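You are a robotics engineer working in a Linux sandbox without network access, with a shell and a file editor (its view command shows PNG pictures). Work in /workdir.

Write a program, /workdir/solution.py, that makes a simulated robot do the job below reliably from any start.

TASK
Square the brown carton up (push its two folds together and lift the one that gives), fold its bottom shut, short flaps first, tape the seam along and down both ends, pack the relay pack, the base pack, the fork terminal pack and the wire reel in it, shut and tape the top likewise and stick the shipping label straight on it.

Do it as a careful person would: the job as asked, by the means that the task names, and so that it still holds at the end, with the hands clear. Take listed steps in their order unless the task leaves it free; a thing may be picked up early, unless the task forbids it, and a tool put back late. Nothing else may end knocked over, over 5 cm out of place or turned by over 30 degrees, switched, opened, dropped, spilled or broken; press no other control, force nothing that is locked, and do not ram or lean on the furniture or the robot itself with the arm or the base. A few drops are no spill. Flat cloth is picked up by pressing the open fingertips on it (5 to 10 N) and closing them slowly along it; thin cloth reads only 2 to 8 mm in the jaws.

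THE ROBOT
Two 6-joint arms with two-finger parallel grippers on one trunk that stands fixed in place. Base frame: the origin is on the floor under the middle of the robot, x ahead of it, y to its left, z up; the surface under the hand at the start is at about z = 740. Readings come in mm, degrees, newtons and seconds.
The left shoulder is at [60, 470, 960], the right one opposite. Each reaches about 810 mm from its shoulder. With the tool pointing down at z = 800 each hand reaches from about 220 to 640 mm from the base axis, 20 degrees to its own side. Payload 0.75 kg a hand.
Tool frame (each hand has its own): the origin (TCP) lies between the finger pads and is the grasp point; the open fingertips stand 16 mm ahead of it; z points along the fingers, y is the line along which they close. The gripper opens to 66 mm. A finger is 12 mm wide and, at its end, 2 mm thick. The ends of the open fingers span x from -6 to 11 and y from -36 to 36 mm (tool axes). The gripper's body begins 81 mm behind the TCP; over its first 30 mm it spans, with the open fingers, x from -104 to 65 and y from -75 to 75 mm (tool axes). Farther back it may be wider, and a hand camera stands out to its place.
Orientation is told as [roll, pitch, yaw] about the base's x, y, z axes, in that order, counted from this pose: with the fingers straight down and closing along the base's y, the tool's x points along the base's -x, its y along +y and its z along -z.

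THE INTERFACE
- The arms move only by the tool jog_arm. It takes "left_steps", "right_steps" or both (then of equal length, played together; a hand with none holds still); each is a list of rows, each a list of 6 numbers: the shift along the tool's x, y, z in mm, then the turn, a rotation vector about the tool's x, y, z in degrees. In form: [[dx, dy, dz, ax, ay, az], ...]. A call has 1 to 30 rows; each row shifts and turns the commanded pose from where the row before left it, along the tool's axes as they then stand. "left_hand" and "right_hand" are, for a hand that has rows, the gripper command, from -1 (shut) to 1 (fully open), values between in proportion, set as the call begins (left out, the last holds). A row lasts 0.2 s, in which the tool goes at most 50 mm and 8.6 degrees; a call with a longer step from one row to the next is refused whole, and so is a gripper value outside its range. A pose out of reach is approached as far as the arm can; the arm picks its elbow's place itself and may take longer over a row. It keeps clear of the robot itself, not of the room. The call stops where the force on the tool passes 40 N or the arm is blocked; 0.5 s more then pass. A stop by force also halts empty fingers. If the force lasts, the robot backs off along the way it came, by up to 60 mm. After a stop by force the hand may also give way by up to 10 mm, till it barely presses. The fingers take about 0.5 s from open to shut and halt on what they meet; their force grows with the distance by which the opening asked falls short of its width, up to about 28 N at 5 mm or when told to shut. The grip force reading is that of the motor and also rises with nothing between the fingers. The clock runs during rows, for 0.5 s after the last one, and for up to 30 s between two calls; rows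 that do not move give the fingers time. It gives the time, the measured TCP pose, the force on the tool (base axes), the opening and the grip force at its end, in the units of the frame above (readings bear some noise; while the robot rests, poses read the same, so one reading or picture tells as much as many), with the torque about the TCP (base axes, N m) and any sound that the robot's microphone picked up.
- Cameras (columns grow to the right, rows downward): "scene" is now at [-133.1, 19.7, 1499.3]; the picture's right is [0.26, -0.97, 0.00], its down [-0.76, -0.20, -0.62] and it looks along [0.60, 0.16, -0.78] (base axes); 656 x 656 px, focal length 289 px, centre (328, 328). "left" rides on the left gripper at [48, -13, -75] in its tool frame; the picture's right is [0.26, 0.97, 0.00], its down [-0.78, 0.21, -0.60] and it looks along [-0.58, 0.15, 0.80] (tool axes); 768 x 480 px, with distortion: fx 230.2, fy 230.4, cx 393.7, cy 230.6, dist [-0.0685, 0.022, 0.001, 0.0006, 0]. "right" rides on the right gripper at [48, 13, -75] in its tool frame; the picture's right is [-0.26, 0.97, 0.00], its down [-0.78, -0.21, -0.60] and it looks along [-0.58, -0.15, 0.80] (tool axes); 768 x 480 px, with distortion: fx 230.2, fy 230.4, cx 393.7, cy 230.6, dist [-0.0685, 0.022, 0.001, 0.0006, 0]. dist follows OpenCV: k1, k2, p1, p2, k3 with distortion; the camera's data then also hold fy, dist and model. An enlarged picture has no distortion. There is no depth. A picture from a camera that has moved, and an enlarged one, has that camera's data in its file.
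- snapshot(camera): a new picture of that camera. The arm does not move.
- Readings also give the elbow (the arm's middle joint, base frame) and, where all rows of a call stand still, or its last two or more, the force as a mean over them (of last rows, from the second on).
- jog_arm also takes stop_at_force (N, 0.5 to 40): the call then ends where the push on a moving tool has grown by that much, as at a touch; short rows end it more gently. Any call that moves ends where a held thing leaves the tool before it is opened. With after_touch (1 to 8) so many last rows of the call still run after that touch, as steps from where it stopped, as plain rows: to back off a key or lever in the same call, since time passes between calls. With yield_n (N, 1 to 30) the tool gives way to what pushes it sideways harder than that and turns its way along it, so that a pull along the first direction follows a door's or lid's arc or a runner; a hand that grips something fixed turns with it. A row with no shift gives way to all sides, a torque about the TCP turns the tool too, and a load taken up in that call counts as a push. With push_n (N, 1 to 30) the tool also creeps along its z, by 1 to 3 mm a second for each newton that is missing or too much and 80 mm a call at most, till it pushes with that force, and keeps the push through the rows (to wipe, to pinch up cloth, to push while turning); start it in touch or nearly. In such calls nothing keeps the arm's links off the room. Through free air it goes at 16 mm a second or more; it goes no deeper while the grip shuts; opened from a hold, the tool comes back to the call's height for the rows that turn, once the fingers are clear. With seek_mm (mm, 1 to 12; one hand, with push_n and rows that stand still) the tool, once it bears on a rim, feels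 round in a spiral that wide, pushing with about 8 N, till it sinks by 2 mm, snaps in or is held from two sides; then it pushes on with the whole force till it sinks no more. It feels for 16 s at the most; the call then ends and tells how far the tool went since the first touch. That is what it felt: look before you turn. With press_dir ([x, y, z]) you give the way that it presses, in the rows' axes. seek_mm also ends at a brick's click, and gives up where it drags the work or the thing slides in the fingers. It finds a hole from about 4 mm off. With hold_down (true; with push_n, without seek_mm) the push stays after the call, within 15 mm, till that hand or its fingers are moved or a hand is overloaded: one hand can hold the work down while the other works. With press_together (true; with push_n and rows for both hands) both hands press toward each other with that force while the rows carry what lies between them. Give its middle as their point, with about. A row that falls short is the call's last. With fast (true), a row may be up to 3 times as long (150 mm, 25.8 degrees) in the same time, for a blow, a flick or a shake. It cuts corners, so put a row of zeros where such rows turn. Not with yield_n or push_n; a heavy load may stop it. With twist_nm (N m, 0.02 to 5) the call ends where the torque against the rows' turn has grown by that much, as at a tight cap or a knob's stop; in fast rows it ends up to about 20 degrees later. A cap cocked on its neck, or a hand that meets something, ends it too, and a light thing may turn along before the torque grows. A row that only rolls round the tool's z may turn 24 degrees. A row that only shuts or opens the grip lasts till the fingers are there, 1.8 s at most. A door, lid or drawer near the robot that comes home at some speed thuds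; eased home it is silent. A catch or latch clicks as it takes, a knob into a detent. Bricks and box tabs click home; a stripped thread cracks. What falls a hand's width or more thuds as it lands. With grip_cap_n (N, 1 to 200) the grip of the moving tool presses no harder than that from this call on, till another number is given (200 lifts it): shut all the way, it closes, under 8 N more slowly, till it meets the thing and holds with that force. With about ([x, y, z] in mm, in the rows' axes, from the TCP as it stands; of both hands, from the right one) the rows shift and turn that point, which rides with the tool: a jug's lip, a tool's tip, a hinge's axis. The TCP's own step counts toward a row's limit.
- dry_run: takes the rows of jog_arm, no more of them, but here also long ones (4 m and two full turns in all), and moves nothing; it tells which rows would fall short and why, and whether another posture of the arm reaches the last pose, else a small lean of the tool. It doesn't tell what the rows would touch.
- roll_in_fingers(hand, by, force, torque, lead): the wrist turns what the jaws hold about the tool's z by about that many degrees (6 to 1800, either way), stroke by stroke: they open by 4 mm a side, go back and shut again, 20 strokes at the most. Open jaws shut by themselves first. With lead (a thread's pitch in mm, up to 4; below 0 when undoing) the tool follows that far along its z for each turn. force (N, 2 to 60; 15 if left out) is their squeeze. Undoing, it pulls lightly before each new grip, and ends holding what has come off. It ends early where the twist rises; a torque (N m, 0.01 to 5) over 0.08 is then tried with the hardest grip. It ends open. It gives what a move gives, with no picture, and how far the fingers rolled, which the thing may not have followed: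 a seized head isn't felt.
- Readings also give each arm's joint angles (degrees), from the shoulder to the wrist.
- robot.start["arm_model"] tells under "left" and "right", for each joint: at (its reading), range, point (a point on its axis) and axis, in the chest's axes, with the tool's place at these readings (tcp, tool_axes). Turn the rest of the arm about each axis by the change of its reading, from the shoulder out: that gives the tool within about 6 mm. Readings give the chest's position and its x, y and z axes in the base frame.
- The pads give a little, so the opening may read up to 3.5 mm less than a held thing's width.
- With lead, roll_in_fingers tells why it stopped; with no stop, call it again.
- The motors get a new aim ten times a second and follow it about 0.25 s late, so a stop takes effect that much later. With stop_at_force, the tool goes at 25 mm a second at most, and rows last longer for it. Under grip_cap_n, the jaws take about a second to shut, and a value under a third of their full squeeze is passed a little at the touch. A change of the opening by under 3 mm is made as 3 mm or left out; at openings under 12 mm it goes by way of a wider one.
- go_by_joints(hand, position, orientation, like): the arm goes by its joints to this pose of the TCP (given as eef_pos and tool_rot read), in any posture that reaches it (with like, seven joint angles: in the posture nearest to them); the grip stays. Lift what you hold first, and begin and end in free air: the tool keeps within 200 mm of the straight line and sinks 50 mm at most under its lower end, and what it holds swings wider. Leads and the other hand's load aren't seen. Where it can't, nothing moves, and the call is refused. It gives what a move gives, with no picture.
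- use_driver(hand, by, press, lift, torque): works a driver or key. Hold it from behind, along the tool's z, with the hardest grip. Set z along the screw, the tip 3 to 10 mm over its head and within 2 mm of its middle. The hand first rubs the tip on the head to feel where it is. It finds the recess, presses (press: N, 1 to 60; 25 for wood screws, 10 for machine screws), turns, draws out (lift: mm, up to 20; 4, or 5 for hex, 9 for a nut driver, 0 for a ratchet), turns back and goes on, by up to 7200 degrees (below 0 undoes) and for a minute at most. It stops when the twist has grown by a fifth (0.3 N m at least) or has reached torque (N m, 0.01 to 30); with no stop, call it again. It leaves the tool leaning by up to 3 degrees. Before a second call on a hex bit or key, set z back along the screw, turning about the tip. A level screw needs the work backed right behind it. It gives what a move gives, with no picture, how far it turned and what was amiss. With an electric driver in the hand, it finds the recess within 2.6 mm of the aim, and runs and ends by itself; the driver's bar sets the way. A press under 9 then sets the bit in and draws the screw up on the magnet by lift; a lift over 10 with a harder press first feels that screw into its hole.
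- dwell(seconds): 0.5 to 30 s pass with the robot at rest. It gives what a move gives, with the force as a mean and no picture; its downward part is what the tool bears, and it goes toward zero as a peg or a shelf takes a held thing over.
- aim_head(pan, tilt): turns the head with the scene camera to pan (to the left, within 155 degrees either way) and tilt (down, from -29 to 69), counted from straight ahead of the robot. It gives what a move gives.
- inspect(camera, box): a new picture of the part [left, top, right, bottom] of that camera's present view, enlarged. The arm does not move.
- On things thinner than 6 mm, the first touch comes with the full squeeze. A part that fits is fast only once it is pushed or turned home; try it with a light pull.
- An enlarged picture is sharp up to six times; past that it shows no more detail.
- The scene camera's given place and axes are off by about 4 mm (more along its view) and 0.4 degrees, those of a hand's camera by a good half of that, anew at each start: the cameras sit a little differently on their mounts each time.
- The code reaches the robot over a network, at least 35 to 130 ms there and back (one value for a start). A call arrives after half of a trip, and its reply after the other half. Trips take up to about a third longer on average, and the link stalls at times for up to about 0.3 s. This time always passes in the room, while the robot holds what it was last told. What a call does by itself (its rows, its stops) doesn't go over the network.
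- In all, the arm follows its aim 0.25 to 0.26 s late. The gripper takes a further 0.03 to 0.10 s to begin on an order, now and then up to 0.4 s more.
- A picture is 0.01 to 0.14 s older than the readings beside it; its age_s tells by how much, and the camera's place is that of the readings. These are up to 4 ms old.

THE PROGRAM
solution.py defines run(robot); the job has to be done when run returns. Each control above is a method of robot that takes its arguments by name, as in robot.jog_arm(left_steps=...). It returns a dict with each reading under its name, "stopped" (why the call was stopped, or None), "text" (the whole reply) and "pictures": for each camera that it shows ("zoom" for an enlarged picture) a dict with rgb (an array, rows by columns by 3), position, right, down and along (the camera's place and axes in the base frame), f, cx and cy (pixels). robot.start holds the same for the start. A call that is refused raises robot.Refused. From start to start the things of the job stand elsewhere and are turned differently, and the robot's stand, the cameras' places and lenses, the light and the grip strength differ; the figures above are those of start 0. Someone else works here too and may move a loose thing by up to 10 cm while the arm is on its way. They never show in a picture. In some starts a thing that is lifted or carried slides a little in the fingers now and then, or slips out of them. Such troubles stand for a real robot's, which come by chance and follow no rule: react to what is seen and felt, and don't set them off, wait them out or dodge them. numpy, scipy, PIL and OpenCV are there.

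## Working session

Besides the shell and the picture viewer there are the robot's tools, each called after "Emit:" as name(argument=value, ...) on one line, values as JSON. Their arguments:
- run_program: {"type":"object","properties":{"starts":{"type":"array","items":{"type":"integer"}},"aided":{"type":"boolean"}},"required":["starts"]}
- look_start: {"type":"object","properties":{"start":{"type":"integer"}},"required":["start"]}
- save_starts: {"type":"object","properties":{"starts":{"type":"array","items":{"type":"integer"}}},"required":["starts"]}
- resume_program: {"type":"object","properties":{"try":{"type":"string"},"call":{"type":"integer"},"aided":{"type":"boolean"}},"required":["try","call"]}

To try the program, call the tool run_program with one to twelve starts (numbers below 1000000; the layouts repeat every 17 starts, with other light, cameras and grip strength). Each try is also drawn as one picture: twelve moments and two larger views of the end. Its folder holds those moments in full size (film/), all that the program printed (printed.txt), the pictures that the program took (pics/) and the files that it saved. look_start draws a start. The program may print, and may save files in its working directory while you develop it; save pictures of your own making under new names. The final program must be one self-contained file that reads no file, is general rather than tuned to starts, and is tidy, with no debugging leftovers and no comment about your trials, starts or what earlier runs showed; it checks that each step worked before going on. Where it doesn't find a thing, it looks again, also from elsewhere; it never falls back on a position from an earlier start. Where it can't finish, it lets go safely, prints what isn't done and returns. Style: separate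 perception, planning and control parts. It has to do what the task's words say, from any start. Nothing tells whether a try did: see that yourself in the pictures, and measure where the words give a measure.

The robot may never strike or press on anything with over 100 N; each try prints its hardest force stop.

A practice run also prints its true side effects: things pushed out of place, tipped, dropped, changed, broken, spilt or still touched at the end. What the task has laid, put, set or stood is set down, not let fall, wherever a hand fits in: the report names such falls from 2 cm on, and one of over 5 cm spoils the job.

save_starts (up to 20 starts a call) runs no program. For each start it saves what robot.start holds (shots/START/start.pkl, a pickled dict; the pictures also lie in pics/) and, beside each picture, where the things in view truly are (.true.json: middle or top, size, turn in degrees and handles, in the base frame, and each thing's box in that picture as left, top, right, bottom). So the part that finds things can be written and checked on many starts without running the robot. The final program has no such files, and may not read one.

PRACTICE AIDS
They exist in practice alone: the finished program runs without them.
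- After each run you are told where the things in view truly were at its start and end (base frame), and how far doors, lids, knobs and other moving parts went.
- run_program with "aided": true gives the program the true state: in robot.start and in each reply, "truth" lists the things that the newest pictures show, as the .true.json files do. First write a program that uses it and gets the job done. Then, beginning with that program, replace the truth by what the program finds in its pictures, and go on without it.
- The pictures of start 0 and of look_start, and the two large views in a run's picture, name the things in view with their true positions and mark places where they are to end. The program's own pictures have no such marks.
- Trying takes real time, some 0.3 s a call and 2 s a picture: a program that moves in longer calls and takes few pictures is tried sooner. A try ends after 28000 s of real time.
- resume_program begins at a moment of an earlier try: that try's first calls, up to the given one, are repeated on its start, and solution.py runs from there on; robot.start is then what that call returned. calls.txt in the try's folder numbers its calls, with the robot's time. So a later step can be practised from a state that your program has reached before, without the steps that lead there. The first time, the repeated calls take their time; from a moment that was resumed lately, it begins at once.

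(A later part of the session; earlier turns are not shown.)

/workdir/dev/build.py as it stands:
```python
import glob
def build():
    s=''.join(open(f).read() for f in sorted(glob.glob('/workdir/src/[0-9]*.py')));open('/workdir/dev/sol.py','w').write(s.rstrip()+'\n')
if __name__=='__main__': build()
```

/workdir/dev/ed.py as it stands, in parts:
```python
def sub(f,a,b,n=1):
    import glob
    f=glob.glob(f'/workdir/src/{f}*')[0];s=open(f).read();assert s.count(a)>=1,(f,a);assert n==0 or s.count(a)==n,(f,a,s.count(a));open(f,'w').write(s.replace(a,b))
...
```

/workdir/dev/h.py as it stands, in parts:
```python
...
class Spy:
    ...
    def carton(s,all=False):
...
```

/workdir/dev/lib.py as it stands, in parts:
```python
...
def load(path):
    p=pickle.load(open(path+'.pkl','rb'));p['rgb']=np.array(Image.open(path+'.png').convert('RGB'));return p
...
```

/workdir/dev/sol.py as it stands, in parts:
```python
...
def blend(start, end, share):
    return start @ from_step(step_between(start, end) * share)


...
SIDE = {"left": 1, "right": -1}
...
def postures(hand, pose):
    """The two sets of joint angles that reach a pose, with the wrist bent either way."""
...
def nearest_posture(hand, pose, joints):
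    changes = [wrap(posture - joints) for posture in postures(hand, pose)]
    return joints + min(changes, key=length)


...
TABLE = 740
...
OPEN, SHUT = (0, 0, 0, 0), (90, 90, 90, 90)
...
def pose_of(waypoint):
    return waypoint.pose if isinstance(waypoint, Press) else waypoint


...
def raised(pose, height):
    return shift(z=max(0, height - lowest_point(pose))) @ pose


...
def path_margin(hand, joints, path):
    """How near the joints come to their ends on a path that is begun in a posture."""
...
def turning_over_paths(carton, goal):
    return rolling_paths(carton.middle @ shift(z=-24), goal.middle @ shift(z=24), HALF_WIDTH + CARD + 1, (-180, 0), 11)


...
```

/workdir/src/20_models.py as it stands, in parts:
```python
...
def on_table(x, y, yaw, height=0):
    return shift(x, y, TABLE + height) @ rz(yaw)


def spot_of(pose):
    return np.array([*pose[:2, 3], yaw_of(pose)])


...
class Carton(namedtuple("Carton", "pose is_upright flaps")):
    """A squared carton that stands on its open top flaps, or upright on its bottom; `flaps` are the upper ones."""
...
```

```bash
cd /workdir; cat src/60_job.py src/90_run.py; cat dev/h.py dev/l.sh dev/ed.py dev/m.py
```

```text
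# ----------------------------------------------------------------------------------------------
# The job
# ----------------------------------------------------------------------------------------------

class Job:
    """Each step looks, returns True if its work is seen to be done, and otherwise makes one attempt at it."""

    def __init__(self, link):
        self.robot = Robot(link)
        self.eyes = Eyes(self.robot)
        self.bench = self.label = self.gun = self.hold = self.sleeve = self.carton = None
        self.items = {}

    def steps(self):
        return [("looking over the table", self.look_over_table, 3),
                ("making room for the carton", self.make_room, 14),
                ("drawing the carton to the middle", self.draw_carton_in, 6),
                ("squaring the carton up", self.square_up, 6),
                ("standing the carton up", self.stand_carton_up, 4),
                ("turning the carton", self.turn_carton, 4),
                ("folding the short bottom flaps", self.fold_short_flaps, 4),
                ("folding the long bottom flaps", self.fold_long_flaps, 4),
                ("taping the bottom", self.tape, 4),
                ("turning the carton over", self.turn_over, 4),
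                ("spreading the top flaps", self.spread_flaps, 4),
                ("packing", self.pack, 12),
                ("raising the top flaps", self.raise_flaps, 4),
                ("folding the short top flaps", self.fold_short_flaps, 4),
                ("folding the long top flaps", self.fold_long_flaps, 4),
                ("taping the top", self.tape, 4)]

    def persist(self, step, attempts):
        reason = Setback("it did not come out right")
        for _ in range(attempts):
            try:
                if step():
                    return
            except Setback as setback:
                reason = setback
                self.back_off()
        raise reason

    def back_off(self):
        self.robot.let_go(TABLE + 290)

    @property
    def fixed(self):
        return fixtures(self.bench, self.label, self.gun)

    @property
    def obstacles(self):
        return self.fixed + list(self.items.values())

    def look_over_table(self):
        robot, eyes = self.robot, self.eyes
        robot.lift(SIDE, TABLE + 260)
        robot.park()
        robot.start_cameras()
        self.calibrate_on(eyes.sleeve().pose)
        self.sleeve, self.gun, self.label = eyes.sleeve(), eyes.lying_gun(), eyes.fed_label()
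        self.bench = find_bench(eyes.overview(), place(self.sleeve.pose, FLAT_CARTON))
        self.items = {name: eyes.item(name, self.gun) for name in ITEMS}
        return True

    def calibrate_on(self, flat):
        robot = self.robot
        region = place(flat, block((-190, 190), (-330, 180), (0,)))
        scene, sightings = robot.look("scene", region), []
        for hand, arm in robot.arms.items():
            for joints in viewing_postures(hand, robot.mounts[hand], region.mean(0), 7):
                robot.swing(hand, route_between(hand, arm.goal, joints, TABLE + 160))
                robot.wait(0.5)
                sightings.append((hand, arm.joints, robot.look(hand, region)))
            robot.park(hand)
        fit, mounts, offsets = calibrate(scene, (*flat[:2, 3], yaw_of(flat)), sightings, robot.mounts)
        require(fit, "flat carton", 0.55, 0.88)
        robot.adopt_calibration(mounts, offsets, sightings)

    def find_item(self, name):
        """Looks for an item and tells whether it is where it was thought to be."""
        before = self.items[name]
        self.items[name] = now = self.eyes.item(name, self.gun, before.pose)
        turn = 0 if ITEMS[name].is_round else wrap(yaw_of(now.pose) - yaw_of(before.pose), 180)
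        return length(now.pose[:3, 3] - before.pose[:3, 3]) < 3 and abs(turn) < 5

    def take_item(self, name, hand, grasp, onward, above):
        robot = self.robot
        way = way_in(grasp)
        robot.approach({hand: way + onward}, above)
        robot.move({hand: [raised(way[0], TABLE + 85)]}, FAST, {hand: 66})
        robot.settle(hand)
        if not self.find_item(name):
            raise Setback(f"the {name} was moved")
        robot.move({hand: way}, SLOW)
        robot.take(hand, name, self.items[name].size[1], squeeze=9)

    def make_room(self):
        robot = self.robot
        flat = Thing(self.sleeve.pose @ shift(y=-75), (254, 372, 12))
        for name in sorted(self.items, key=lambda name: -self.items[name].pose[1, 3]):
            others = [thing for other, thing in self.items.items() if other != name]
            if not plan_setting_aside(self.items[name], self.bench, others, self.fixed + [flat]):
                continue
            self.find_item(name)
            plan = plan_setting_aside(self.items[name], self.bench, others, self.fixed + [flat])
            if plan:
                hand, grasp, path = plan
                robot.park(other_hand(hand))
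                self.take_item(name, hand, grasp, path, TABLE + 120)
                robot.move({hand: path[:-2]})
                robot.move({hand: path[-2:]}, SLOW)
                robot.grip({hand: 66})
                robot.move({hand: [path[-1] @ shift(z=-35), raised(path[-1] @ shift(z=-45), TABLE + 130)]})
                self.items[name] = Thing(on_table(*path[-1][:2, 3], 0), self.items[name].size)
                self.find_item(name)
                return False
        robot.park()
        return all([self.find_item(name) for name in self.items])

    def draw_carton_in(self):
        robot = self.robot
        self.sleeve = self.eyes.sleeve(self.sleeve)
        goal = squaring_place(self.bench, self.obstacles)
        miss = step_between(goal, self.sleeve.pose)
        if length(miss[:3]) < 12 and abs(miss[5]) < 5:
            return True
        path = dragging_path(dragging_way(self.sleeve.pose, goal, self.obstacles))
        robot.approach({"right": path}, TABLE + 120)
        robot.move({"right": path[:1]}, grip={"right": 66})
        robot.move({"right": path}, SLOW)
        robot.lift(["right"], TABLE + 150)
        self.sleeve = self.sleeve._replace(pose=goal)
        return False

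    def square_up(self):
        robot = self.robot
        self.sleeve = sleeve = self.eyes.sleeve(self.sleeve)
        if sleeve.rise > 74:
            return True
        paths = closing_in_paths(sleeve.pose)
        if sleeve.rise > 14:
            del paths["right"]
        robot.approach(paths, TABLE + 190)
        robot.move({hand: path[:1] for hand, path in paths.items()}, grip=dict.fromkeys(paths, 44))
        robot.settle(*paths)
        robot.move(paths, CREEP)
        robot.move({"left": [blocking_pose(sleeve.pose)]})
        if "right" in paths:
            robot.move({"right": lifting_path(sleeve.pose)}, 6)
            robot.wait(8)
            robot.move({"right": [shift(*sleeve.pose[:3, 1] * -130) @ robot.arms["right"].aim]}, 10)
            self.sleeve = sleeve = self.eyes.sleeve(Sleeve(sleeve.pose, 28))
            if sleeve.rise < 14:
                raise Setback("the fold did not come up")
        self.bend_past_square(sleeve)
        return False

    def bend_past_square(self, sleeve):
        """Card springs back, so the walls are held well past upright until their creases have set."""
        robot = self.robot
        rising = [astride_fold(sleeve.pose, sleeve.rise) @ shift(z=-45), *raising_path(sleeve.pose, sleeve.rise, 96)]
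        bending = raising_path(sleeve.pose, 96, WALL_OVERBEND)
        robot.lift(["right"], TABLE + 170)
        robot.approach({"right": rising + bending}, TABLE + 170)
        robot.move({"right": rising[:1]}, grip={"right": 26})
        robot.move({"right": rising}, SLOW)
        robot.move({"left": [shift(0, out, up) @ robot.arms["left"].aim for out, up in ((20, 15), (25, 70), (140, 190))]})
        robot.move({"right": bending}, 10)
        robot.wait(CREASE_SECONDS)
        robot.move({"right": [*(astride_fold(sleeve.pose, rise, 149) for rise in steps(WALL_OVERBEND, 80, 10)),
                              astride_fold(sleeve.pose, 60, 240)]}, 10)
        self.sleeve = Sleeve(sleeve.pose, 82)

    def roll_carton(self, paths, goal):
        robot = self.robot
        coming, rolling, going = paths
        robot.approach({hand: coming[hand] + rolling[hand] for hand in SIDE}, TABLE + 200)
        robot.move(coming, grip=dict.fromkeys(SIDE, 66))
        robot.settle(*SIDE)
        robot.move(rolling, 12)
        self.carton = goal
        robot.move(going, 12)

    def stand_carton_up(self):
        if self.carton is None:
            self.sleeve = self.eyes.sleeve(self.sleeve)
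            goal = Carton(on_table(370, 0, -90), False, OPEN)
            self.roll_carton(standing_up_paths(self.sleeve, goal), goal)
        self.carton = self.eyes.carton(self.carton)
        return True

    def fold_short_flaps(self):
        robot = self.robot
        paths = short_flap_paths(self.carton.rim)
        above = self.carton.rim[2, 3] + 100
        robot.approach(paths, above)
        robot.move(part_of(paths, 0, 2), grip=dict.fromkeys(SIDE, 60))
        robot.move(part_of(paths, 2), SLOW)
        robot.grip(dict.fromkeys(SIDE, 21), 12)
        robot.wait(CREASE_SECONDS)
        robot.grip(dict.fromkeys(SIDE, 60))
        robot.lift(SIDE, above)
        robot.park()
        self.carton = self.eyes.carton(self.carton._replace(flaps=(85, self.carton.flaps[1], 85, self.carton.flaps[3])))
        return True

    def carry_by_flaps(self, goal, hold_seconds=0):
        robot = self.robot
        paths = carrying_paths(self.carton, goal)
        above = self.carton.rim[2, 3] + 100
        robot.lift(SIDE, above)
        robot.approach(paths, above)
        robot.move(part_of(paths, 0, 1), grip=dict.fromkeys(SIDE, 55))
        robot.move(part_of(paths, 1, 2), 12)
        robot.grip(dict.fromkeys(SIDE, 0), 15)
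        robot.move(part_of(paths, 2, -1), 10)
        if hold_seconds:
            robot.wait(hold_seconds)
        robot.grip(dict.fromkeys(SIDE, 55))
        robot.move(part_of(paths, -1))
        robot.lift(SIDE, above)
        robot.park()

    def turn_carton(self):
        goal = self.carton._replace(pose=on_table(375, -40, -15))
        self.carry_by_flaps(goal)
        self.carton = self.eyes.carton(goal)
        return True

    def turn_over(self):
        goal = Carton(on_table(375, 0, 0), True, OPEN)
        self.roll_carton(turning_over_paths(self.carton, goal), goal)
        self.robot.lift(SIDE, TABLE + 210)
        self.carton = self.eyes.carton(goal)
        return True

    def spread_flaps(self):
        self.carry_by_flaps(self.carton.with_long_flaps(-70, -70), CREASE_SECONDS)
        self.carton = self.eyes.carton(self.carton.with_long_flaps(-40, -40))
        return True

    def pack(self):
        robot = self.robot
        for name in PACKING:
            self.find_item(name)
            others = [thing for other, thing in self.items.items() if other != name]
            grasp, path = plan_packing(name, self.items[name], self.carton, others + self.fixed)
            self.take_item(name, "left", grasp, path, TABLE + 120)
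            robot.move({"left": path[:-2]})
            robot.settle("left")
            robot.move({"left": path[-2:]}, SLOW)
            robot.grip({"left": self.items[name].size[1] + 8})
            robot.move({"left": path[-2:0:-1]}, 12)
            robot.move({"left": path[:1]}, FAST)
            del self.items[name]
            self.carton = self.eyes.carton(self.carton)
        robot.park()
        return True

    def raise_flaps(self):
        goal = self.carton._replace(pose=on_table(375, -40, -18))
        self.carry_by_flaps(goal.with_long_flaps(15, 15), CREASE_SECONDS)
        self.carton = self.eyes.carton(goal.with_long_flaps(-5, -5))
        return True

    def fold_long_flaps(self):
        robot = self.robot
        above = self.carton.rim[2, 3] + 85
        paths = long_flap_paths(self.carton.rim)
        robot.approach(paths, above)
        robot.move(part_of(paths, 0, 2), grip=dict.fromkeys(SIDE, 66))
        for i in range(2,len(paths["left"]),2): robot.move(part_of(paths, i,i+2), SLOW)
        robot.wait(CREASE_SECONDS)
        robot.lift(SIDE, above)
        robot.park()
        self.carton = self.eyes.carton(self.carton._replace(flaps=(90, 54, 90, 54)))
        return True

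    def take_gun(self):
        robot, arm = self.robot, self.robot.arms["right"]
        gun = self.eyes.lying_gun(self.gun)
        robot.swing("right", route_between("right", arm.goal, postures("right", shift(z=110) @ gun @ GUN_TAKEN)[0], TABLE + 120))
        robot.move({"right": [shift(z=50) @ gun @ GUN_TAKEN]}, grip={"right": 55})
        robot.settle("right")
        robot.move({"right": [gun @ GUN_TAKEN]}, SLOW)
        robot.take("right", "tape gun", 21, 14, 5)
        self.adopt_hold(GUN_HANGING)
        robot.move({"right": [shift(z=110) @ gun @ GUN_TAKEN]}, SLOW)
        robot.take("right", "tape gun", 21, tolerance=5)
        robot.move({"right": [shift(z=190) @ gun @ GUN_TAKEN]})

    def adopt_hold(self, hold):
        arm = self.robot.arms["right"]
        self.hold = hold
        arm.load, arm.contact = (GUN_WEIGHT, place(inverse(hold), 20 * X)), place(inverse(hold), ROLLER)

    def show_gun(self):
        """The gun turns in the fingers under its own weight, so its hold is measured as it hangs."""
        robot, arm = self.robot, self.robot.arms["right"]
        robot.sweep("right", postures("right", showing_gun(self.carton) @ self.hold)[0])
        rough = arm.pose @ inverse(self.hold)
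        self.adopt_hold(inverse(fit_held_gun(self.eyes.close_up(rough, GUN_WITH_TAPE, 45), rough)) @ arm.pose)

    def put_gun_back(self):
        robot, arm = self.robot, self.robot.arms["right"]
        laid = self.gun @ GUN_TAKEN
        robot.sweep("right", postures("right", shift(z=190) @ laid)[0])
        robot.move({"right": [shift(z=110) @ laid]})
        robot.move({"right": [shift(z=2) @ laid]}, SLOW)
        arm.load, arm.contact, self.hold = (0, np.zeros(3)), np.zeros(3), None
        robot.move({"right": [shift(z=-2) @ laid]}, SLOW)
        robot.grip({"right": 55})
        robot.lift(["right"], TABLE + 150)
        robot.park("right")

    def run_tape(self, force):
        robot = self.robot
        left, right = robot.arms["left"], robot.arms["right"]
        holding = holding_path(self.carton.rim)
        above = self.carton.rim[2, 3] + 60
        robot.approach({"left": holding}, above)
        robot.move({"left": holding[:2]}, grip={"left": 50})
        robot.move({"left": holding[2:]}, SLOW)
        self.carton = self.eyes.carton(self.carton._replace(flaps=SHUT))
        rim = self.carton.rim
        run = tape_run(rim, self.hold, force)
        robot.move({"right": [shift(z=above - TABLE - 200) @ showing_gun(self.carton) @ self.hold]}, FAST)
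        robot.sweep("right", postures("right", run.far_end[0])[0])
        self.roll_on_wall(run.far_end)
        robot.sweep("right", postures("right", run.first_stretch[0])[1])
        robot.settle("right", tolerance=4)
        for p in run.first_stretch: robot.move({"right": [p]}, 6)
        robot.move({"left": steadying_path(rim)}, 12)
        robot.move({"right": run.second_stretch}, 6)
        sunk = place(inverse(rim) @ right.pose, right.contact)[2] - CARD / 2 - ROLLER_RADIUS
        self.roll_on_wall(tape_run(rim @ shift(z=sunk), self.hold, force).near_end)
        robot.lift(["left"], above)
        robot.park("left")
        robot.sweep("right", postures("right", shift(z=above - TABLE - 200) @ showing_gun(self.carton) @ self.hold)[0])

    def roll_on_wall(self, path):
        robot, left = self.robot, self.robot.arms["left"]
        robot.move({"right": path[:2]}, 12)
        robot.settle("right", tolerance=4)
        paths = {"right": path[2:], "left": [Press(left.aim, left.force - force_of(waypoint)) for waypoint in path[2:]]}
        for i in range(len(path) - 2): robot.move(part_of(paths, i, i + 1), 6)

    def tape(self):
        self.take_gun()
        self.show_gun()
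        self.run_tape(4)
        self.show_gun()
        self.carton = self.eyes.carton(self.carton)
        self.put_gun_back()
        return True


def run(robot):
    job = Job(robot)
    remaining = job.steps()
    while remaining:
        name, step, attempts = remaining[0]
        try:
            job.persist(step, attempts)
        except Setback as setback:
            print(f"Stopped while {name}: {setback}. Not done: {', '.join(entry[0] for entry in remaining)}.")
            break
        remaining.pop(0)
    job.back_off()
"""dev harness: go(robot, until, resume=(run,stage))"""
import sys,pickle,time,glob,traceback,os;sys.path.insert(0,'/workdir/dev')
import sol
from sol import *
from PIL import Image
np.set_printoptions(precision=1,suppress=True,linewidth=200)
class Spy:
    def __init__(s,robot,n=0):
        s.robot=robot;s.start=robot.start;s.Refused=robot.Refused;s.n=n;s.truth={};s.log=open('log.txt','w');s.job=None;s.clock=0
    def note(s,*a): print(*a,file=s.log,flush=True)
    def where(s):
        f=sys._getframe();o=[]
        while f:
            if isinstance(f.f_locals.get('self'),Job) and f.f_code.co_name!='persist': o.append(f'{f.f_code.co_name}:{f.f_lineno}')
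            f=f.f_back
        return o[0] if o else ''
    def carton(s,all=False):
        o=[]
        for k,t in s.truth.items():
            if k.startswith('brown carton') and (all or t['n']==s.n):
                if 'now' in t:
                    if abs(t['now'])>.9 and 'right wall' not in k and 'back wall' not in k: o.append(''.join(w[0] if w!='back' else 'k' for w in k.split()[2:4])+f"={t['now']:.0f}")
                    elif 'back wall' in k: o.append(f"kw={180-t['now']:.0f}")
                elif 'centre' in t: o.append(f"C{np.int32(t['centre'])} y{t['yaw']:.0f} t{t['tilt']}")
        return ' '.join(sorted(o))
    def __getattr__(s,name):
        def f(**k):
            try: r=getattr(s.robot,name)(**k)
            except s.Refused as e: s.note('REFUSED',name,s.where(),str(e)[:200]);raise
            s.n+=1;s.clock=r.get('clock',s.clock)
            for t in r.get('truth') or []: s.truth[t['name']]=dict(t,n=s.n)
            ex=[l[:200] for l in r['text'].split('\n') if not l.startswith(('left_','right_','chest','head p','clock','stops so far','left joints','right joints'))]
            o=''
            if name=='jog_arm' and s.job:
                for h in SIDE:
                    if h+'_steps' in k:
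                        P=hand_pose(h,np.delete(r[h+'_joint angles'],2)+s.job.robot.arms[h].offset);o+=f" {h[0]}{np.int32(np.round(P[:3,3]-TABLE*Z))} o{r[h+'_opening']:.0f}"
                        if s.job.robot.arms[h].contact.any(): o+=f" rol{np.int32(np.round(place(inverse(s.job.carton.rim)@P,s.job.robot.arms[h].contact)))} q{np.int32(r[h+'_joint angles'][4:])}"
            if name=='inspect': ex=[]
            if name!='go_by_joints' or ex: s.note(s.n,f't{s.clock:.0f}',name[:4],s.where(),o,s.carton() if name!='inspect' else '',*ex)
            return r
        return f
def patch(spy):
    look=Robot.look
    def mylook(self,name,points):
        v=look(self,name,points);os.makedirs('v',exist_ok=True);Image.fromarray(v.rgb).save(f'v/{spy.n:04d}.png')
        pickle.dump((dict(f=v.focal,cx=v.centre[0]+.5,cy=v.centre[1]+.5),v.camera,v.cast,dict(spy.truth),{h:a.joints for h,a in self.arms.items()}),open(f'v/{spy.n:04d}.pkl','wb'));return v
    Robot.look=mylook
    req=sol.require
    def myreq(fit,what,*a,**k): spy.note('   fit',what,fit.values if len(fit.values)<14 else fit.values[21:],f'{fit.seen:.2f} {fit.agreement:.2f}');return req(fit,what,*a,**k)
    sol.require=myreq
def save(job,spy,tag):
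    job.robot.link=None
    for v in job.robot.lenses.values(): v.__dict__.pop('colours',None)
    pickle.dump((job,spy.n,spy.truth,tag),open(f'ck_{spy.n}.pkl','wb'));job.robot.link=spy;spy.note('== checkpoint',spy.n,tag)
def begin(robot,resume=None):
    if resume:
        job,n,truth,tag=pickle.load(open(glob.glob(f'/workdir/runs/{resume[0]}*/ck_{resume[1]}.pkl')[0],'rb'));spy=Spy(robot,n);spy.truth=truth;job.robot.link=spy
        class L: start=pickle.load(open('/workdir/shots/0/start.pkl','rb'))
        J=Job(L)
        for a,b in ((job,J),(job.robot,J.robot),(job.eyes,J.eyes),*((job.robot.arms[h],J.robot.arms[h]) for h in SIDE)):
            for k,v in b.__dict__.items(): a.__dict__.setdefault(k,v)
    else: spy=Spy(robot);job=Job(spy);tag=0
    spy.job=job;patch(spy);return job,spy,tag
class Halt(Exception): pass
def go(robot,until=99,resume=None,setbacks=99,prep=None,attempts=None):
    t0=time.time();job,spy,first=begin(robot,resume);left=[setbacks];marks=[]
    if prep: prep(job,spy)
    try:
        for i,(name,step,n) in enumerate(job.steps()):
            if not first<=i<=until: continue
            marks.append(f'{i}:')
            def wrapped():
                save(job,spy,i);marks[-1]+=f'{spy.n},'
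                try: return step()
                except Setback as e:
                    tb=[f'{f.name}:{f.lineno}' for f in traceback.extract_tb(e.__traceback__)[1:4]]
                    print('setback',spy.n,e,*tb);spy.note('SETBACK',e);left[0]-=1
                    if left[0]<0: raise Halt
                    raise
            job.persist(wrapped,attempts or n);save(job,spy,i+1)
        if until==99: job.back_off()
        print('DONE')
    except (Halt,Setback) as e: print('GAVE UP',name,e)
    finally: print(*marks,'end',spy.n,f'{time.time()-t0:.0f}s')
    return job,spy
#!/bin/bash
# l.sh [run] [from-call] [to-call]
d=$(ls -d /workdir/runs/${1#-}* | tail -1); awk -v a=${2:-0} -v b=${3:-99999} '{if($1+0>0)n=$1+0} n>=a && n<=b' $d/log.txt | grep -v '^== ' | grep -v ' insp ' | sed -E "s/ (kw|lw|lb|rb|fb|kb)=(89|90|91)//g; s/ [a-z]{2}=-?[12]\b//g" | cut -c1-190
def sub(f,a,b,n=1):
    import glob
    f=glob.glob(f'/workdir/src/{f}*')[0];s=open(f).read();assert s.count(a)>=1,(f,a);assert n==0 or s.count(a)==n,(f,a,s.count(a));open(f,'w').write(s.replace(a,b))
def put(f,name,text):
    """replace a top-level def or a method"""
    import glob,re
    f=glob.glob(f'/workdir/src/{f}*')[0];s=open(f).read();m=re.search(rf'^( *)def {name}\(',s,re.M);assert m,name;ind=len(m[1])
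    L=s[m.start():].split('\n');k=1
    while k<len(L) and (not L[k].strip() or len(L[k])-len(L[k].lstrip())>ind): k+=1
    while not L[k-1].strip(): k-=1
    open(f,'w').write(s[:m.start()]+text.strip('\n')+'\n'+'\n'.join(L[k:]))
def add(f,text,method=False):
    import glob
    f=glob.glob(f'/workdir/src/{f}*')[0];s=open(f).read().rstrip('\n');open(f,'w').write(s+('\n\n' if method else '\n\n\n')+text.strip('\n')+'\n\n\n')
import sys,glob,os
from PIL import Image,ImageDraw
# usage: m.py run cols width pattern...
run=sorted(glob.glob(f'/workdir/runs/{sys.argv[1]}*'))[-1] if sys.argv[1]!='-' else sorted(glob.glob('/workdir/runs/*'))[-1]
cols=int(sys.argv[2]);w=int(sys.argv[3])
fs=[f for p in sys.argv[4:] for f in sorted(glob.glob(f'{run}/{p}.png'))]
ims=[Image.open(f).convert('RGB') for f in fs];ims=[i.resize((w,int(i.height*w/i.width)),Image.LANCZOS) for i in ims]
rows=[ims[i:i+cols] for i in range(0,len(ims),cols)];H=[max(i.height for i in r) for r in rows]
W=Image.new('RGB',(cols*w,sum(H)));d=ImageDraw.Draw(W)
for k,(f,i) in enumerate(zip(fs,ims)):
    xy=((k%cols)*w,sum(H[:k//cols]));W.paste(i,xy);d.text((xy[0]+3,xy[1]+2),os.path.basename(f)[:-4],fill=(255,255,0),stroke_width=1,stroke_fill=(0,0,0))
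W.save('/workdir/v/a.png');print(run,W.size)
```

```bash
cd /workdir; cat src/30_perception.py src/35_finding.py; cat dev/ts.py dev/d.py
```

```text
# ----------------------------------------------------------------------------------------------
# Perception: pictures, colours and outlines
# ----------------------------------------------------------------------------------------------

Layer = namedtuple("Layer", "evidence polygons")
Outline = namedtuple("Outline", "body first second share normals")
Fit = namedtuple("Fit", "values seen agreement")
HIDDEN = 0.15


def ramp(values, zero, one):
    return np.clip((values - zero) / (one - zero), 0, 1)


def camera_pose(picture):
    left, _, right = np.linalg.svd(np.column_stack([picture["right"], picture["down"], picture["along"]]))
    return make_pose(picture["position"], left @ right)


def sample(image, pixels, outside=0):
    return cv2.remap(image, np.float32(pixels), None, cv2.INTER_LINEAR, borderValue=outside)


class View:
    """A picture with its camera's pose. `cast` is the colour in which that camera shows the grey table."""

    def __init__(self, picture, camera, cast=None):
        self.camera = camera
        self.focal = picture["f"]
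        self.centre = np.array([picture["cx"], picture["cy"]]) - 0.5
        self.rgb = np.asarray(picture["rgb"])
        self.cast = cast

    def table_colour(self):
        grid = block(range(300, 600, 10), range(-600, 260, 10), (TABLE,))
        colours = sample(self.rgb, self.pixels(grid)[None])[0]
        paleness = colours.min(1)
        return np.median(colours[paleness >= np.percentile(paleness[paleness > 0], 70)], axis=0)

    def pixels(self, points, camera=None):
        local = place(inverse(self.camera if camera is None else camera), points)
        return local[..., :2] / np.maximum(local[..., 2:], 5) * self.focal + self.centre

    def points(self, pixels, height):
        """Where the rays through pixels meet a level plane."""
        rays = (np.asarray(pixels, float) - self.centre) / self.focal
        rays = np.concatenate([rays, np.ones_like(rays[..., :1])], -1) @ self.camera[:3, :3].T
        return self.camera[:3, 3] + rays * (height - self.camera[2, 3]) / rays[..., 2:]

    def colours(self):
        """For each colour, how surely each pixel has it, from 0 to 1."""
        cast = self.table_colour() if self.cast is None else self.cast
        red, green, blue = np.moveaxis(np.float32((cv2.GaussianBlur(self.rgb, (0, 0), 0.8) + 3.0) / cast), -1, 0)
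        light = np.maximum.reduce([red, green, blue])
        warm, cold = np.log(red / green), np.log(blue / green)
        vivid = np.log(light / np.minimum.reduce([red, green, blue]))
        return {
            "card": (ramp(warm - cold, 0.2, 0.36) * ramp(warm, 0.02, 0.1) * ramp(warm, 0.6, 0.5)
                     * ramp(cold, -0.06, -0.14) * ramp(cold, -1.0, -0.8) * ramp(light, 1.5, 1.3)),
            "red": ramp(warm + 0.6 * cold, 0.22, 0.42) * ramp(warm, 0.2, 0.4),
            "orange": ramp(warm - cold, 0.6, 0.8) * ramp(warm, 0.25, 0.32),
            "yellow": ramp(cold, -0.5, -0.9) * ramp(warm, 0.42, 0.34) * ramp(warm, -0.1, 0),
            "green": ramp(warm, -0.12, -0.3) * ramp(cold, 0, -0.12),
            "blue": ramp(cold - warm, 0.3, 0.55) * ramp(cold, 0.1, 0.2),
            "white": ramp(light, 0.55, 0.85) * ramp(vivid, 0.34, 0.2),
            "dark": ramp(light, 0.5, 0.36) * ramp(vivid, 0.7, 0.5),
            "grey": ramp(light, 0.4, 0.5) * ramp(light, 1.45, 1.3) * ramp(vivid, 0.18, 0.12),
        }

    def evidence(self, *wanted, hiding=("dark",)):
        """1 where a pixel has a wanted colour, about 0 where it has one that may hide them, else -1."""
        shown = np.maximum.reduce([self.colours[name] for name in wanted])
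        hidden = np.maximum.reduce([shown * 0] + [self.colours[name] for name in hiding])
        return shown + (1 - shown) * ((1 + HIDDEN) * hidden - 1)


def silhouette(polygons, size):
    mask = np.zeros(size, np.float32)
    for corners in np.clip(polygons, -20000, 20000):
        cv2.fillConvexPoly(mask, cv2.convexHull(np.int32(corners * 16)), 1, shift=4)
    return mask


def outline_points(outline, polygons):
    first, second = polygons[outline.body, outline.first], polygons[outline.body, outline.second]
    return first + (second - first) * outline.share[:, None]


def trace(polygons, size, spacing=6):
    """Points along the joint outline of projected convex bodies, as places on their edges."""
    rows = []
    for body, corners in enumerate(polygons):
        hull = cv2.convexHull(np.float32(corners), returnPoints=False).ravel()
        for first, second in zip(hull, np.roll(hull, -1)):
            edge = corners[second] - corners[first]
            count = min(150, int(length(edge) / spacing + 0.6))
            rows += [(body, first, second, (k + 0.5) / count, *(edge[::-1] * (1, -1) / length(edge)))
                     for k in range(count)]
    rows = np.reshape(rows or [(0, 0, 0, 0, 1, 0)], (-1, 6))
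    outline = Outline(*rows[:, :3].T.astype(int), rows[:, 3], rows[:, 4:])
    beyond = outline_points(outline, polygons) + outline.normals * np.reshape((2.5, 7), (2, 1, 1))
    free = sample(silhouette(polygons, size), beyond, outside=1).max(0) < 0.5
    return Outline(*(part[free] for part in outline))


def profiles(evidence, outline, points, reach):
    """The evidence along each normal of an outline, from inside to outside."""
    if not len(points):
        return np.zeros((0, 2 * reach + 1))
    return sample(evidence, points[:, None] + outline.normals[:, None] * np.arange(-reach, reach + 1)[:, None])


def find_edges(evidence, outline, points, reach):
    """How far out from each outline point the thing's edge is seen, and whether it is seen at all."""
    wide = 8
    sums = np.pad(np.cumsum(profiles(evidence, outline, points, reach + wide), 1), ((0, 0), (1, 0)))
    middle = np.arange(wide, sums.shape[1] - wide)
    steps = [(2 * sums[:, middle] - sums[:, middle - width] - sums[:, middle + width]) / width for width in (wide, 3)]
    offsets = middle - reach - wide - 0.5
    score = steps[0] + steps[1] - 0.5 * np.abs(offsets) / (reach + 5)
    rows, best = np.arange(len(points)), np.clip(score.argmax(1), 1, len(middle) - 2)
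    before, peak, after = (score[rows, best + k] for k in (-1, 0, 1))
    fraction = np.clip((after - before) / np.maximum(4 * peak - 2 * before - 2 * after, 1e-3), -0.5, 0.5)
    return offsets[best] + fraction, steps[0][rows, best] > 1.35


def judge(layers, values):
    """The share of the outlines that the pictures confirm, of all and of those that they show."""
    confirmed = refuted = total = 0
    for evidence, polygons in layers:
        outline = trace(polygons(values), evidence.shape)
        across = profiles(evidence, outline, outline_points(outline, polygons(values)), 6)
        inner, outer = across[:, :3].mean(1), across[:, -3:].mean(1)
        confirmed += np.sum((inner > 0.4) & (outer < -0.4))
        refuted += np.sum((inner < -0.4) | (outer > 0.5))
        total += len(inner)
    return Fit(values, confirmed / max(total, 1), confirmed / max(confirmed + refuted, 1))


def fit_outlines(layers, guess, spread, reaches=(40, 25, 15, 8, 5, 5), noise=4.0):
    """Adjusts values, each held near its guess by its spread, until the outlines lie on the edges seen."""
    guess, spread = np.asarray(guess, float), np.asarray(spread, float)
    scaled = np.zeros(len(guess))
    for reach in reaches:
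        values = guess + scaled * spread
        slopes, gaps = [], []
        for evidence, polygons in layers:
            outline = trace(polygons(values), evidence.shape)
            points = outline_points(outline, polygons(values))
            offsets, seen = find_edges(evidence, outline, points, reach)
            moves = [outline_points(outline, polygons(values + nudge)) - points for nudge in np.diag(spread / 100)]
            slopes.append((np.array(moves) * outline.normals).sum(2).T[seen] * 100)
            gaps.append(offsets[seen])
        slopes, gaps = np.vstack(slopes), np.concatenate(gaps)
        change = np.zeros(len(guess))
        for tolerance in reach / np.array([1, 2, 3, 4, 4]):
            weights = 1 / (1 + ((gaps - slopes @ change) / tolerance) ** 2) / noise ** 2
            change = np.linalg.solve(slopes.T * weights @ slopes + np.eye(len(guess)),
                                     slopes.T * weights @ gaps - scaled)
        scaled += change
    return judge(layers, guess + scaled * spread)


def slide_to_match(view, evidence, shape, spot, within):
    """Slides a shape over the table to where it covers the most evidence; gives that amount and the place."""
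    scale = 4
    small = cv2.resize(evidence, None, fx=1 / scale, fy=1 / scale, interpolation=cv2.INTER_AREA)
    spot = np.array(spot, float)
    for reach in (within, within / 4 + 10, 8):
        bodies = place(on_table(*spot), shape)
        middle = bodies.mean((0, 1))
        margin = math.ceil(reach * view.focal / length(middle - view.camera[:3, 3]) / scale)
        mask = silhouette((view.pixels(bodies) + 0.5) / scale - 0.5, small.shape)
        _, score, _, best = cv2.minMaxLoc(cv2.matchTemplate(np.pad(small, margin), mask, cv2.TM_CCORR))
        spot[:2] += (view.points(view.pixels(middle) + (np.array(best) - margin) * scale, middle[2]) - middle)[:2]
    return score, spot


def best_match(view, evidence, shape, spots, within):
    return max((slide_to_match(view, evidence, shape, spot, within) for spot in spots), key=lambda match: match[0])[1]


def fit_on_table(view, evidence, shape, spot):
    layer = Layer(evidence, lambda values: view.pixels(place(on_table(*values), shape)))
    return fit_outlines([layer], spot, (30, 30, 30))


def calibrate(scene, spot, sightings, mounts):
    """The errors of the joints' readings and of the cameras' mounts, from many views of the flat carton."""
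    def corrected(values):
        parts = dict(zip(("scene", "left", "right"), np.reshape(values[3:21], (3, 6))))
        return ({name: mounts[name] @ from_step(step) for name, step in parts.items()},
                dict(zip(SIDE, np.reshape(values[21:], (2, 6)))))

    def polygons(view, name, joints, values):
        true_mounts, offsets = corrected(values)
        carrier = hand_pose(name, joints + offsets[name]) if name in SIDE else np.eye(4)
        return view.pixels(place(on_table(*values[:3]), FLAT_CARTON), carrier @ true_mounts[name])

    layers = [Layer(view.evidence("card", hiding=MAY_HIDE_CARD), functools.partial(polygons, view, name, joints))
              for name, joints, view in [("scene", None, scene), *sightings]]
    spread = np.repeat((20, 4, 0.4, 1.8, 0.25, 1.8, 0.25, 0.8, 2.5, 0.8, 2.5), 3)
    fit = fit_outlines(layers, np.r_[spot, np.zeros(30)], spread, reaches=(90, 60, 40, 25, 15, 8, 5, 5))
    return fit, *corrected(fit.values)


# ----------------------------------------------------------------------------------------------
# Perception: the things of the job
# ----------------------------------------------------------------------------------------------

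Thing = namedtuple("Thing", "pose size")
Sleeve = namedtuple("Sleeve", "pose rise")
Bench = namedtuple("Bench", "near far left")
WIDE_REACHES = (50, 30, 20, 12, 8, 5)


def require(fit, what, seen=0.45, agreement=0.8):
    if fit.seen < seen or fit.agreement < agreement:
        raise Setback(f"the {what} is not seen as expected")
    return fit.values


def blobs(mask, least_area):
    contours, _ = cv2.findContours(np.uint8(mask), cv2.RETR_EXTERNAL, cv2.CHAIN_APPROX_SIMPLE)
    return [hull for hull in map(cv2.convexHull, contours) if cv2.contourArea(hull) >= least_area]


def filled(evidence):
    """Counts what a coloured rim encloses, such as a printed label, as part of the thing."""
    mask = np.zeros(evidence.shape, np.uint8)
    for hull in blobs(evidence > 0.5, 20):
        cv2.fillConvexPoly(mask, hull, 1)
    return np.where(cv2.erode(mask, np.ones((3, 3))) > 0, np.float32(1), evidence)


def without(view, evidence, bodies):
    """The evidence with what belongs to other known bodies struck out."""
    mask = cv2.dilate(silhouette(view.pixels(bodies), evidence.shape), np.ones((9, 9)))
    return np.minimum(evidence, 1 - mask)


def find_bench(view, known):
    """The table's near and left edges, and the foot of the leaflet, which stands below its brown drawings."""
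    xs, ys = np.arange(180, 420, 2), np.arange(-500, 600, 2)
    grey = sample(view.colours["grey"], view.pixels(block(xs, ys, (TABLE,))).reshape(len(xs), -1, 2))
    near = np.argmin(np.cumsum(grey[:, ys < 200].mean(1) - 0.42)[xs < 320])
    strip = grey[near + 3:near + 22, ys >= 0].mean(0)
    drawings = without(view, view.evidence("card", "orange"), known) > 0.5
    feet = [view.points(hull[:, 0], TABLE + 22) for hull in blobs(drawings, 100)]
    feet = [foot[:, 0].min() for foot in feet if foot[:, 0].min() > xs[near] + 340 and abs(foot[:, 1].mean()) < 480]
    return Bench(xs[near], min(feet, default=xs[near] + 390), 2 * np.argmax(np.cumsum(strip - 0.6)))


def spot_item(view, item, gun):
    """The rough place of an item in a view of the whole table."""
    evidence = without(view, filled(view.evidence(item.colour, hiding=())), place(gun, GUN))
    shape = shape_of(drum(0, 0, item.size[1] / 2, (6, item.size[2])))
    score, spot = slide_to_match(view, np.maximum(evidence, -0.1), shape, (430, 50, 0), 420)
    if score < 3:
        raise Setback(f"nothing {item.colour} is in view")
    return on_table(*spot)


def fit_item(view, item, rough):
    """An item's place in a close view, with its size as it lies."""
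    if item.is_round:
        evidence = view.evidence(item.colour, hiding=())
        ringed = evidence - cv2.blur(evidence, (45, 45)) + 2 * cv2.blur(view.colours["dark"], (45, 45)) * (evidence > 0)
        spot = best_match(view, evidence + ringed, REEL_DISC, [(*rough[:2, 3], 0)], 30)
        return Thing(on_table(*require(fit_on_table(view, evidence, REEL_DISC, spot), "reel")[:2], 0), item.size)
    evidence = filled(view.evidence(item.colour))
    fits = {}
    for size in (item.size, *(tuple(np.take(item.size, order)) for order in ((0, 2, 1), (1, 2, 0)))):
        spot = best_match(view, evidence, box_shape(*size), [(*rough[:2, 3], a) for a in range(0, 180, 15)], 40)
        fits[size] = fit_on_table(view, evidence, box_shape(*size), spot)
    size = max(fits, key=lambda size: fits[size].agreement + 0.1 * (size == item.size))
    return Thing(on_table(*require(fits[size], f"{item.colour} pack", agreement=0.7)), size)


def spot_feeder(view):
    behind_base = silhouette(view.pixels(shape_of(block((330, 900), (-900, 700), (TABLE,)))), view.rgb.shape[:2])
    return on_table(*best_match(view, view.colours["dark"] * behind_base - 0.25, FEEDER, [(560, 80, 0)], 220))


def fit_fed_label(view, rough):
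    """The label on its feeder; its x points from the overhanging end to the other."""
    spots = [(*rough[:2, 3], yaw) for yaw in range(-40, 41, 10)]
    feeder = best_match(view, view.colours["dark"] - 0.25, FEEDER, spots, 50)
    evidence = cv2.morphologyEx(view.evidence("white", hiding=()), cv2.MORPH_CLOSE, np.ones((7, 7)))
    return on_table(*require(fit_on_table(view, evidence, FED_LABEL, feeder), "label", agreement=0.7))


def spot_gun(view):
    spots = [(480, -550, yaw) for yaw in range(-180, 180, 15)]
    return on_table(*best_match(view, view.evidence("red", "orange"), GUN + GUN_HEIGHT * Z, spots, 300), GUN_HEIGHT)


def fit_lying_gun(view, rough):
    evidence, shape = view.evidence("red", "orange"), GUN + GUN_HEIGHT * Z
    spot = best_match(view, evidence, shape, [(*rough[:2, 3], yaw_of(rough) + a) for a in (-12, 0, 12)], 30)
    return on_table(*require(fit_on_table(view, evidence, shape, spot), "tape gun", 0.3, 0.7), GUN_HEIGHT)


def fit_held_gun(view, rough):
    layer = Layer(view.evidence("red", "orange"),
                  lambda values: view.pixels(place(rough @ shift(-50) @ from_step(values) @ shift(50), GUN_WITH_TAPE)))
    fit = fit_outlines([layer], np.zeros(6), (8, 3, 10, 6, 8, 2), (120, 80, *WIDE_REACHES))
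    return rough @ shift(-50) @ from_step(require(fit, "tape gun in the hand", 0.4, 0.75)) @ shift(50)


def spot_sleeve(view):
    """The rough place of the lying carton and the rise of its short walls."""
    evidence = view.evidence("card", hiding=())
    matches = [(*slide_to_match(view, evidence, sleeve_shape(rise), (400, -120, yaw), 300), rise)
               for rise in (FLAT_RISE, 30, 60, 90) for yaw in range(-60, 61, 12)]
    _, spot, rise = max(matches, key=lambda match: match[0])
    return Sleeve(on_table(*spot), rise)


def fit_sleeve(view, rough):
    layer = Layer(view.evidence("card", hiding=MAY_HIDE_CARD),
                  lambda values: view.pixels(place(on_table(*values[:3]), sleeve_shape(values[3]))))
    _, spot = slide_to_match(view, layer.evidence, sleeve_shape(rough.rise), spot_of(rough.pose), 40)
    fit = fit_outlines([layer], (*spot, rough.rise), (30, 30, 20, 1 + abs(rough.rise) / 3), WIDE_REACHES)
    *spot, rise = require(fit, "lying carton", 0.4, 0.65)
    return Sleeve(on_table(*spot), rise)


def spot_carton(view, carton):
    shape = carton._replace(pose=np.eye(4)).bodies()
    spots = [spot_of(carton.pose) + (0, 0, turn) for turn in range(-90, 90, 12)]
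    return carton._replace(pose=on_table(*best_match(view, view.evidence("card", hiding=()), shape, spots, 200)))


def fit_carton(view, rough):
    """The standing carton's place, and the angles of those flaps that show in its outline."""
    def fitted(values):
        return Carton(on_table(*values[:3]), rough.is_upright, tuple(values[4:]))

    layer = Layer(view.evidence("card", hiding=MAY_HIDE_CARD),
                  lambda values: view.pixels(fitted(values).bodies(values[3])))
    _, spot = slide_to_match(view, layer.evidence, rough._replace(pose=np.eye(4)).bodies(), spot_of(rough.pose), 30)
    spread = (20, 20, 15, 3, *(2 if angle > 70 else 15 for angle in rough.flaps))
    return fitted(require(fit_outlines([layer], (*spot, 90, *rough.flaps), spread, WIDE_REACHES), "carton", 0.35, 0.7))


from d import *
import time
LEFT=[464,412,324,424,322,382,368,430,280,418,482,384,314,378,266,368,378];NEAR=[218,216,266,260,264,220,264,228,270,218,266,224,216,262,216,220,218];FAR=[656,677,716,625,695,686,680,705,724,651,708,652,615,713,665,675,704]
GUNS=[(467,-494,10),(471,-504,13),(479,-616,10),(538,-515,-8),(570,-647,-1),(421,-598,15),(546,-604,-15),(450,-508,-15),(510,-655,13),(425,-548,25),(478,-420,0),(528,-594,15),(449,-653,-15),(470,-546,15),(466,-709,25),(422,-566,15),(417,-542,18)]
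def layout(s):
    T=shot_truth(s);l=T['shipping label'];label=on_table(*l['centre'][:2],l['yaw']+90);b=Bench(NEAR[s],FAR[s],LEFT[s]);gun=on_table(*GUNS[s],29)
    return b,label,gun,true_flat(T),{n:Thing(on_table(*T[n]['centre'][:2],0 if i.is_round else T[n]['yaw']+90),i.size) for n,i in ITEMS.items()}
def canvas(b):
    im=np.full((260,560,3),255,np.uint8);draw(im,Thing(on_table(b.near+300,b.left-600,0),(600,1200,0)),(225,225,225));return im
def draw(im,t,c,fill=True):
    P=place(t.pose,box_shape(*t.size)[0]);h=cv2.convexHull(np.int32(np.c_[(520-P[:,1])*.42,(780-P[:,0])*.42]))
    cv2.fillConvexPoly(im,h,c) if fill else cv2.polylines(im,[h],True,c)
COL=dict(blue=(0,0,255),green=(0,150,0),red=(220,0,0),yellow=(220,200,0))
if __name__=='__main__':
  ims=[];out={}
  for s in range(17):
    b,label,gun,flat,items=layout(s);F=fixtures(b,label,gun);fl=Thing(flat@shift(y=-75),(254,372,12));t0=time.time();log=[]
    im=canvas(b)
    for t in F: draw(im,t,(90,90,90))
    for n,t in items.items(): draw(im,t,COL[ITEMS[n].colour],False)
    for it in range(12):
        for n in sorted(items,key=lambda n:-items[n].pose[1,3]):
            p=plan_setting_aside(items[n],b,[t for o,t in items.items() if o!=n],F+[fl])
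            if p:
                h,g,path=p;e=path[-1]@shift(z=-16);items[n]=Thing(on_table(*e[:2,3],0 if ITEMS[n].is_round else bearing(e[1,1],e[0,1])+90),items[n].size);log.append(f'{n[:4]}/{h[0]}{np.degrees(np.arccos(-g[2,2])):.0f}');break
        else: break
    O=F+list(items.values());G=squaring_place(b,O);w=dragging_way(flat,G,O);out[s]=items
    print(s,*log,spot_of(G)[:2],round(clearance(poses_along(w),lattice((-127,127),(-261,111),(8,8)),O)),f'{time.time()-t0:.0f}s')
    for n,t in items.items(): draw(im,t,COL[ITEMS[n].colour])
    for P in w: draw(im,Thing(P@shift(y=-75),fl.size),(160,110,60),False)
    cv2.putText(im,str(s),(5,20),0,.6,(0,0,0));ims.append(im)
  mont(ims,4,450);pickle.dump(out,open('/workdir/dev/staged.pkl','wb'))
import sys,pickle,glob;sys.path.insert(0,'/workdir/dev')
import build;build.build()
from sol import *
import sol
from PIL import Image,ImageDraw
np.set_printoptions(precision=2,suppress=True,linewidth=170)
def loadD(pat='06[02]*'): return {f.split('/')[-2]:pickle.load(open(f,'rb')) for f in sorted(glob.glob(f'/workdir/runs/{pat}/D.pkl'))}
def mont(ims,cols,w,out='/workdir/v/a.png'):
    ims=[Image.fromarray(np.clip(i,0,255).astype(np.uint8)).convert('RGB') for i in ims];ims=[i.resize((w,int(i.height*w/i.width)),Image.LANCZOS) for i in ims]
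    rows=[ims[i:i+cols] for i in range(0,len(ims),cols)];H=[max(i.height for i in r) for r in rows]
    W=Image.new('RGB',(cols*w,sum(H)))
    for k,i in enumerate(ims): W.paste(i,((k%cols)*w,sum(H[:k//cols])))
    W.save(out)
import os,json
if os.path.exists('/workdir/v/a.png'): os.remove('/workdir/v/a.png')
def shot_truth(s):
    T={}
    for f in glob.glob(f'/workdir/shots/{s}/pics/*.true.json'):
        tr=json.load(open(f));T.update({t['name']:t for t in (tr if isinstance(tr,list) else tr['things'])})
    return T
def true_flat(T):
    t=T['brown carton inside'];return on_table(*t['top'][:2],t['yaw']+90)@shift(44.5)
def overlay(view,polys,col=(0,255,0),im=None):
    im=np.ascontiguousarray(view.rgb).copy() if im is None else im
    o=trace(polys,im.shape[:2],4)
    for p in outline_points(o,polys): cv2.circle(im,(int(p[0]*16),int(p[1]*16)),10,col,-1,cv2.LINE_AA,4)
    return im
def ev_im(e): return np.repeat(((e+1)*127)[...,None],3,2)
def fixcast(D,name=None):
    c=D['wide'].table_colour()
    for k,v in D.items():
        if isinstance(v,View): v.cast=c
    for h in SIDE:
        c=np.median([v.table_colour() for q,v in D[h]],0)
        for q,v in D[h]: v.cast=c
def loadv(run,n):
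    f=glob.glob(f'/workdir/runs/{run}*/v/{n:04d}.pkl')[0];p,cam,cast,T,J=pickle.load(open(f,'rb'));p['rgb']=np.array(Image.open(f[:-3]+'png'));return View(p,cam,cast),T,J
```

```bash
cd /workdir; cat > dev/t1.py <<'E'
import sys;sys.path.insert(0,'/workdir/dev')
from h import *
job,n,truth,tag=pickle.load(open(glob.glob('/workdir/runs/082*/ck_305.pkl')[0],'rb'))
print(spot_of(job.carton.pose),job.carton.flaps)
goal = Carton(on_table(375, 0, 0), True, OPEN)
c,r,g=turning_over_paths(job.carton,goal)
for hand in SIDE:
    path=[raised(pose_of(c[hand][0]),TABLE+200)]+c[hand]+r[hand]+g[hand]
    for j in postures(hand,pose_of(path[0])):
        print(hand,path_margin(hand,j,path))
        for a,b in itertools.pairwise(map(pose_of,path)):
            for s in np.linspace(0,1,12): j=nearest_posture(hand,blend(a,b,s),j)
            print('  ',np.int32(j),np.int32(b[:3,3]))
E
python3 dev/build.py; python3 dev/t1.py
```

```text
[388.4 -39.6 -15.1] (np.float64(90.12229361522505), np.float64(90.68563646568509), np.float64(90.0), np.float64(89.61732878070092))
left -49.27973433452783
   [26 36 92 88 74 51] [415  60 932]
   [27 49 90 92 73 41] [412  50 842]
   [29 49 89 93 72 41] [408  36 842]
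   [29 49 89 93 72 41] [408  36 842]
   [29 43 91 99 80 44] [408  36 927]
   [ 29  21 117 112  71  36] [375  79 990]
   [ 29  21 117 112  71  81] [375  79 990]
   [ 29  21 117 112  71 126] [375  79 990]
   [ 29  21 117 112  71 171] [375  79 990]
   [ 29  21 117 112  71 216] [375  79 990]
   [ 29  39 115 113  68 202] [375  79 841]
   [ 29  43 114 113  67 200] [375  79 813]
   [ 29  43 114 113  68 200] [375  79 813]
   [ 27  41 116 111  68 200] [375  95 819]
   [ 26  20 119  94  55 224] [375 114 906]
left 24.931248276213907
   [  26   36   92  -91  -74 -128] [415  60 932]
   [  27   49   90  -87  -73 -138] [412  50 842]
   [  29   49   89  -86  -72 -138] [408  36 842]
   [  29   49   89  -86  -72 -138] [408  36 842]
   [  29   43   91  -80  -80 -135] [408  36 927]
   [  29   21  117  -67  -71 -143] [375  79 990]
   [ 29  21 117 -67 -71 -98] [375  79 990]
   [ 29  21 117 -67 -71 -53] [375  79 990]
   [ 29  21 117 -67 -71  -8] [375  79 990]
   [ 29  21 117 -67 -71  36] [375  79 990]
   [ 29  39 115 -66 -68  22] [375  79 841]
   [ 29  43 114 -66 -67  20] [375  79 813]
   [ 29  43 114 -66 -68  20] [375  79 813]
   [ 27  41 116 -68 -68  20] [375  95 819]
   [ 26  20 119 -85 -55  44] [375 114 906]
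right -49.27973433452783
   [ 26  14 136 123  61  24] [ 361 -140  932]
   [ 28  33 133 131  70   9] [ 364 -129  842]
   [ 30  34 131 132  68  10] [ 367 -115  842]
   [ 30  34 131 132  68  10] [ 367 -115  842]
   [ 30  25 133 133  74  15] [ 367 -115  927]
   [ 29  21 117 112  71  36] [375 -79 990]
   [ 29  21 117 112  71  81] [375 -79 990]
   [ 29  21 117 112  71 126] [375 -79 990]
   [ 29  21 117 112  71 171] [375 -79 990]
   [ 29  21 117 112  71 216] [375 -79 990]
   [ 29  39 115 113  68 202] [375 -79 841]
   [ 29  43 114 113  67 200] [375 -79 813]
   [ 29  43 114 113  68 200] [375 -79 813]
   [ 27  41 116 111  68 200] [375 -95 819]
   [ 26  20 119  94  55 224] [ 375 -114  906]
right 4.89127347396024
   [  26   14  136  -56  -61 -155] [ 361 -140  932]
   [  28   33  133  -48  -70 -170] [ 364 -129  842]
   [  30   34  131  -47  -68 -169] [ 367 -115  842]
   [  30   34  131  -47  -68 -169] [ 367 -115  842]
   [  30   25  133  -46  -74 -164] [ 367 -115  927]
   [  29   21  117  -67  -71 -143] [375 -79 990]
   [ 29  21 117 -67 -71 -98] [375 -79 990]
   [ 29  21 117 -67 -71 -53] [375 -79 990]
   [ 29  21 117 -67 -71  -8] [375 -79 990]
   [ 29  21 117 -67 -71  36] [375 -79 990]
   [ 29  39 115 -66 -68  22] [375 -79 841]
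   [ 29  43 114 -66 -67  20] [375 -79 813]
   [ 29  43 114 -66 -68  20] [375 -79 813]
   [ 27  41 116 -68 -68  20] [375 -95 819]
   [ 26  20 119 -85 -55  44] [ 375 -114  906]
```

```bash
cd /workdir; python3 - <<'E'
import sys;sys.path.insert(0,'dev')
from ed import *
sub('44','(-180, 0), 11)','(-165, 15), 11)')
E
python3 dev/build.py
```

```text
(no output)
```

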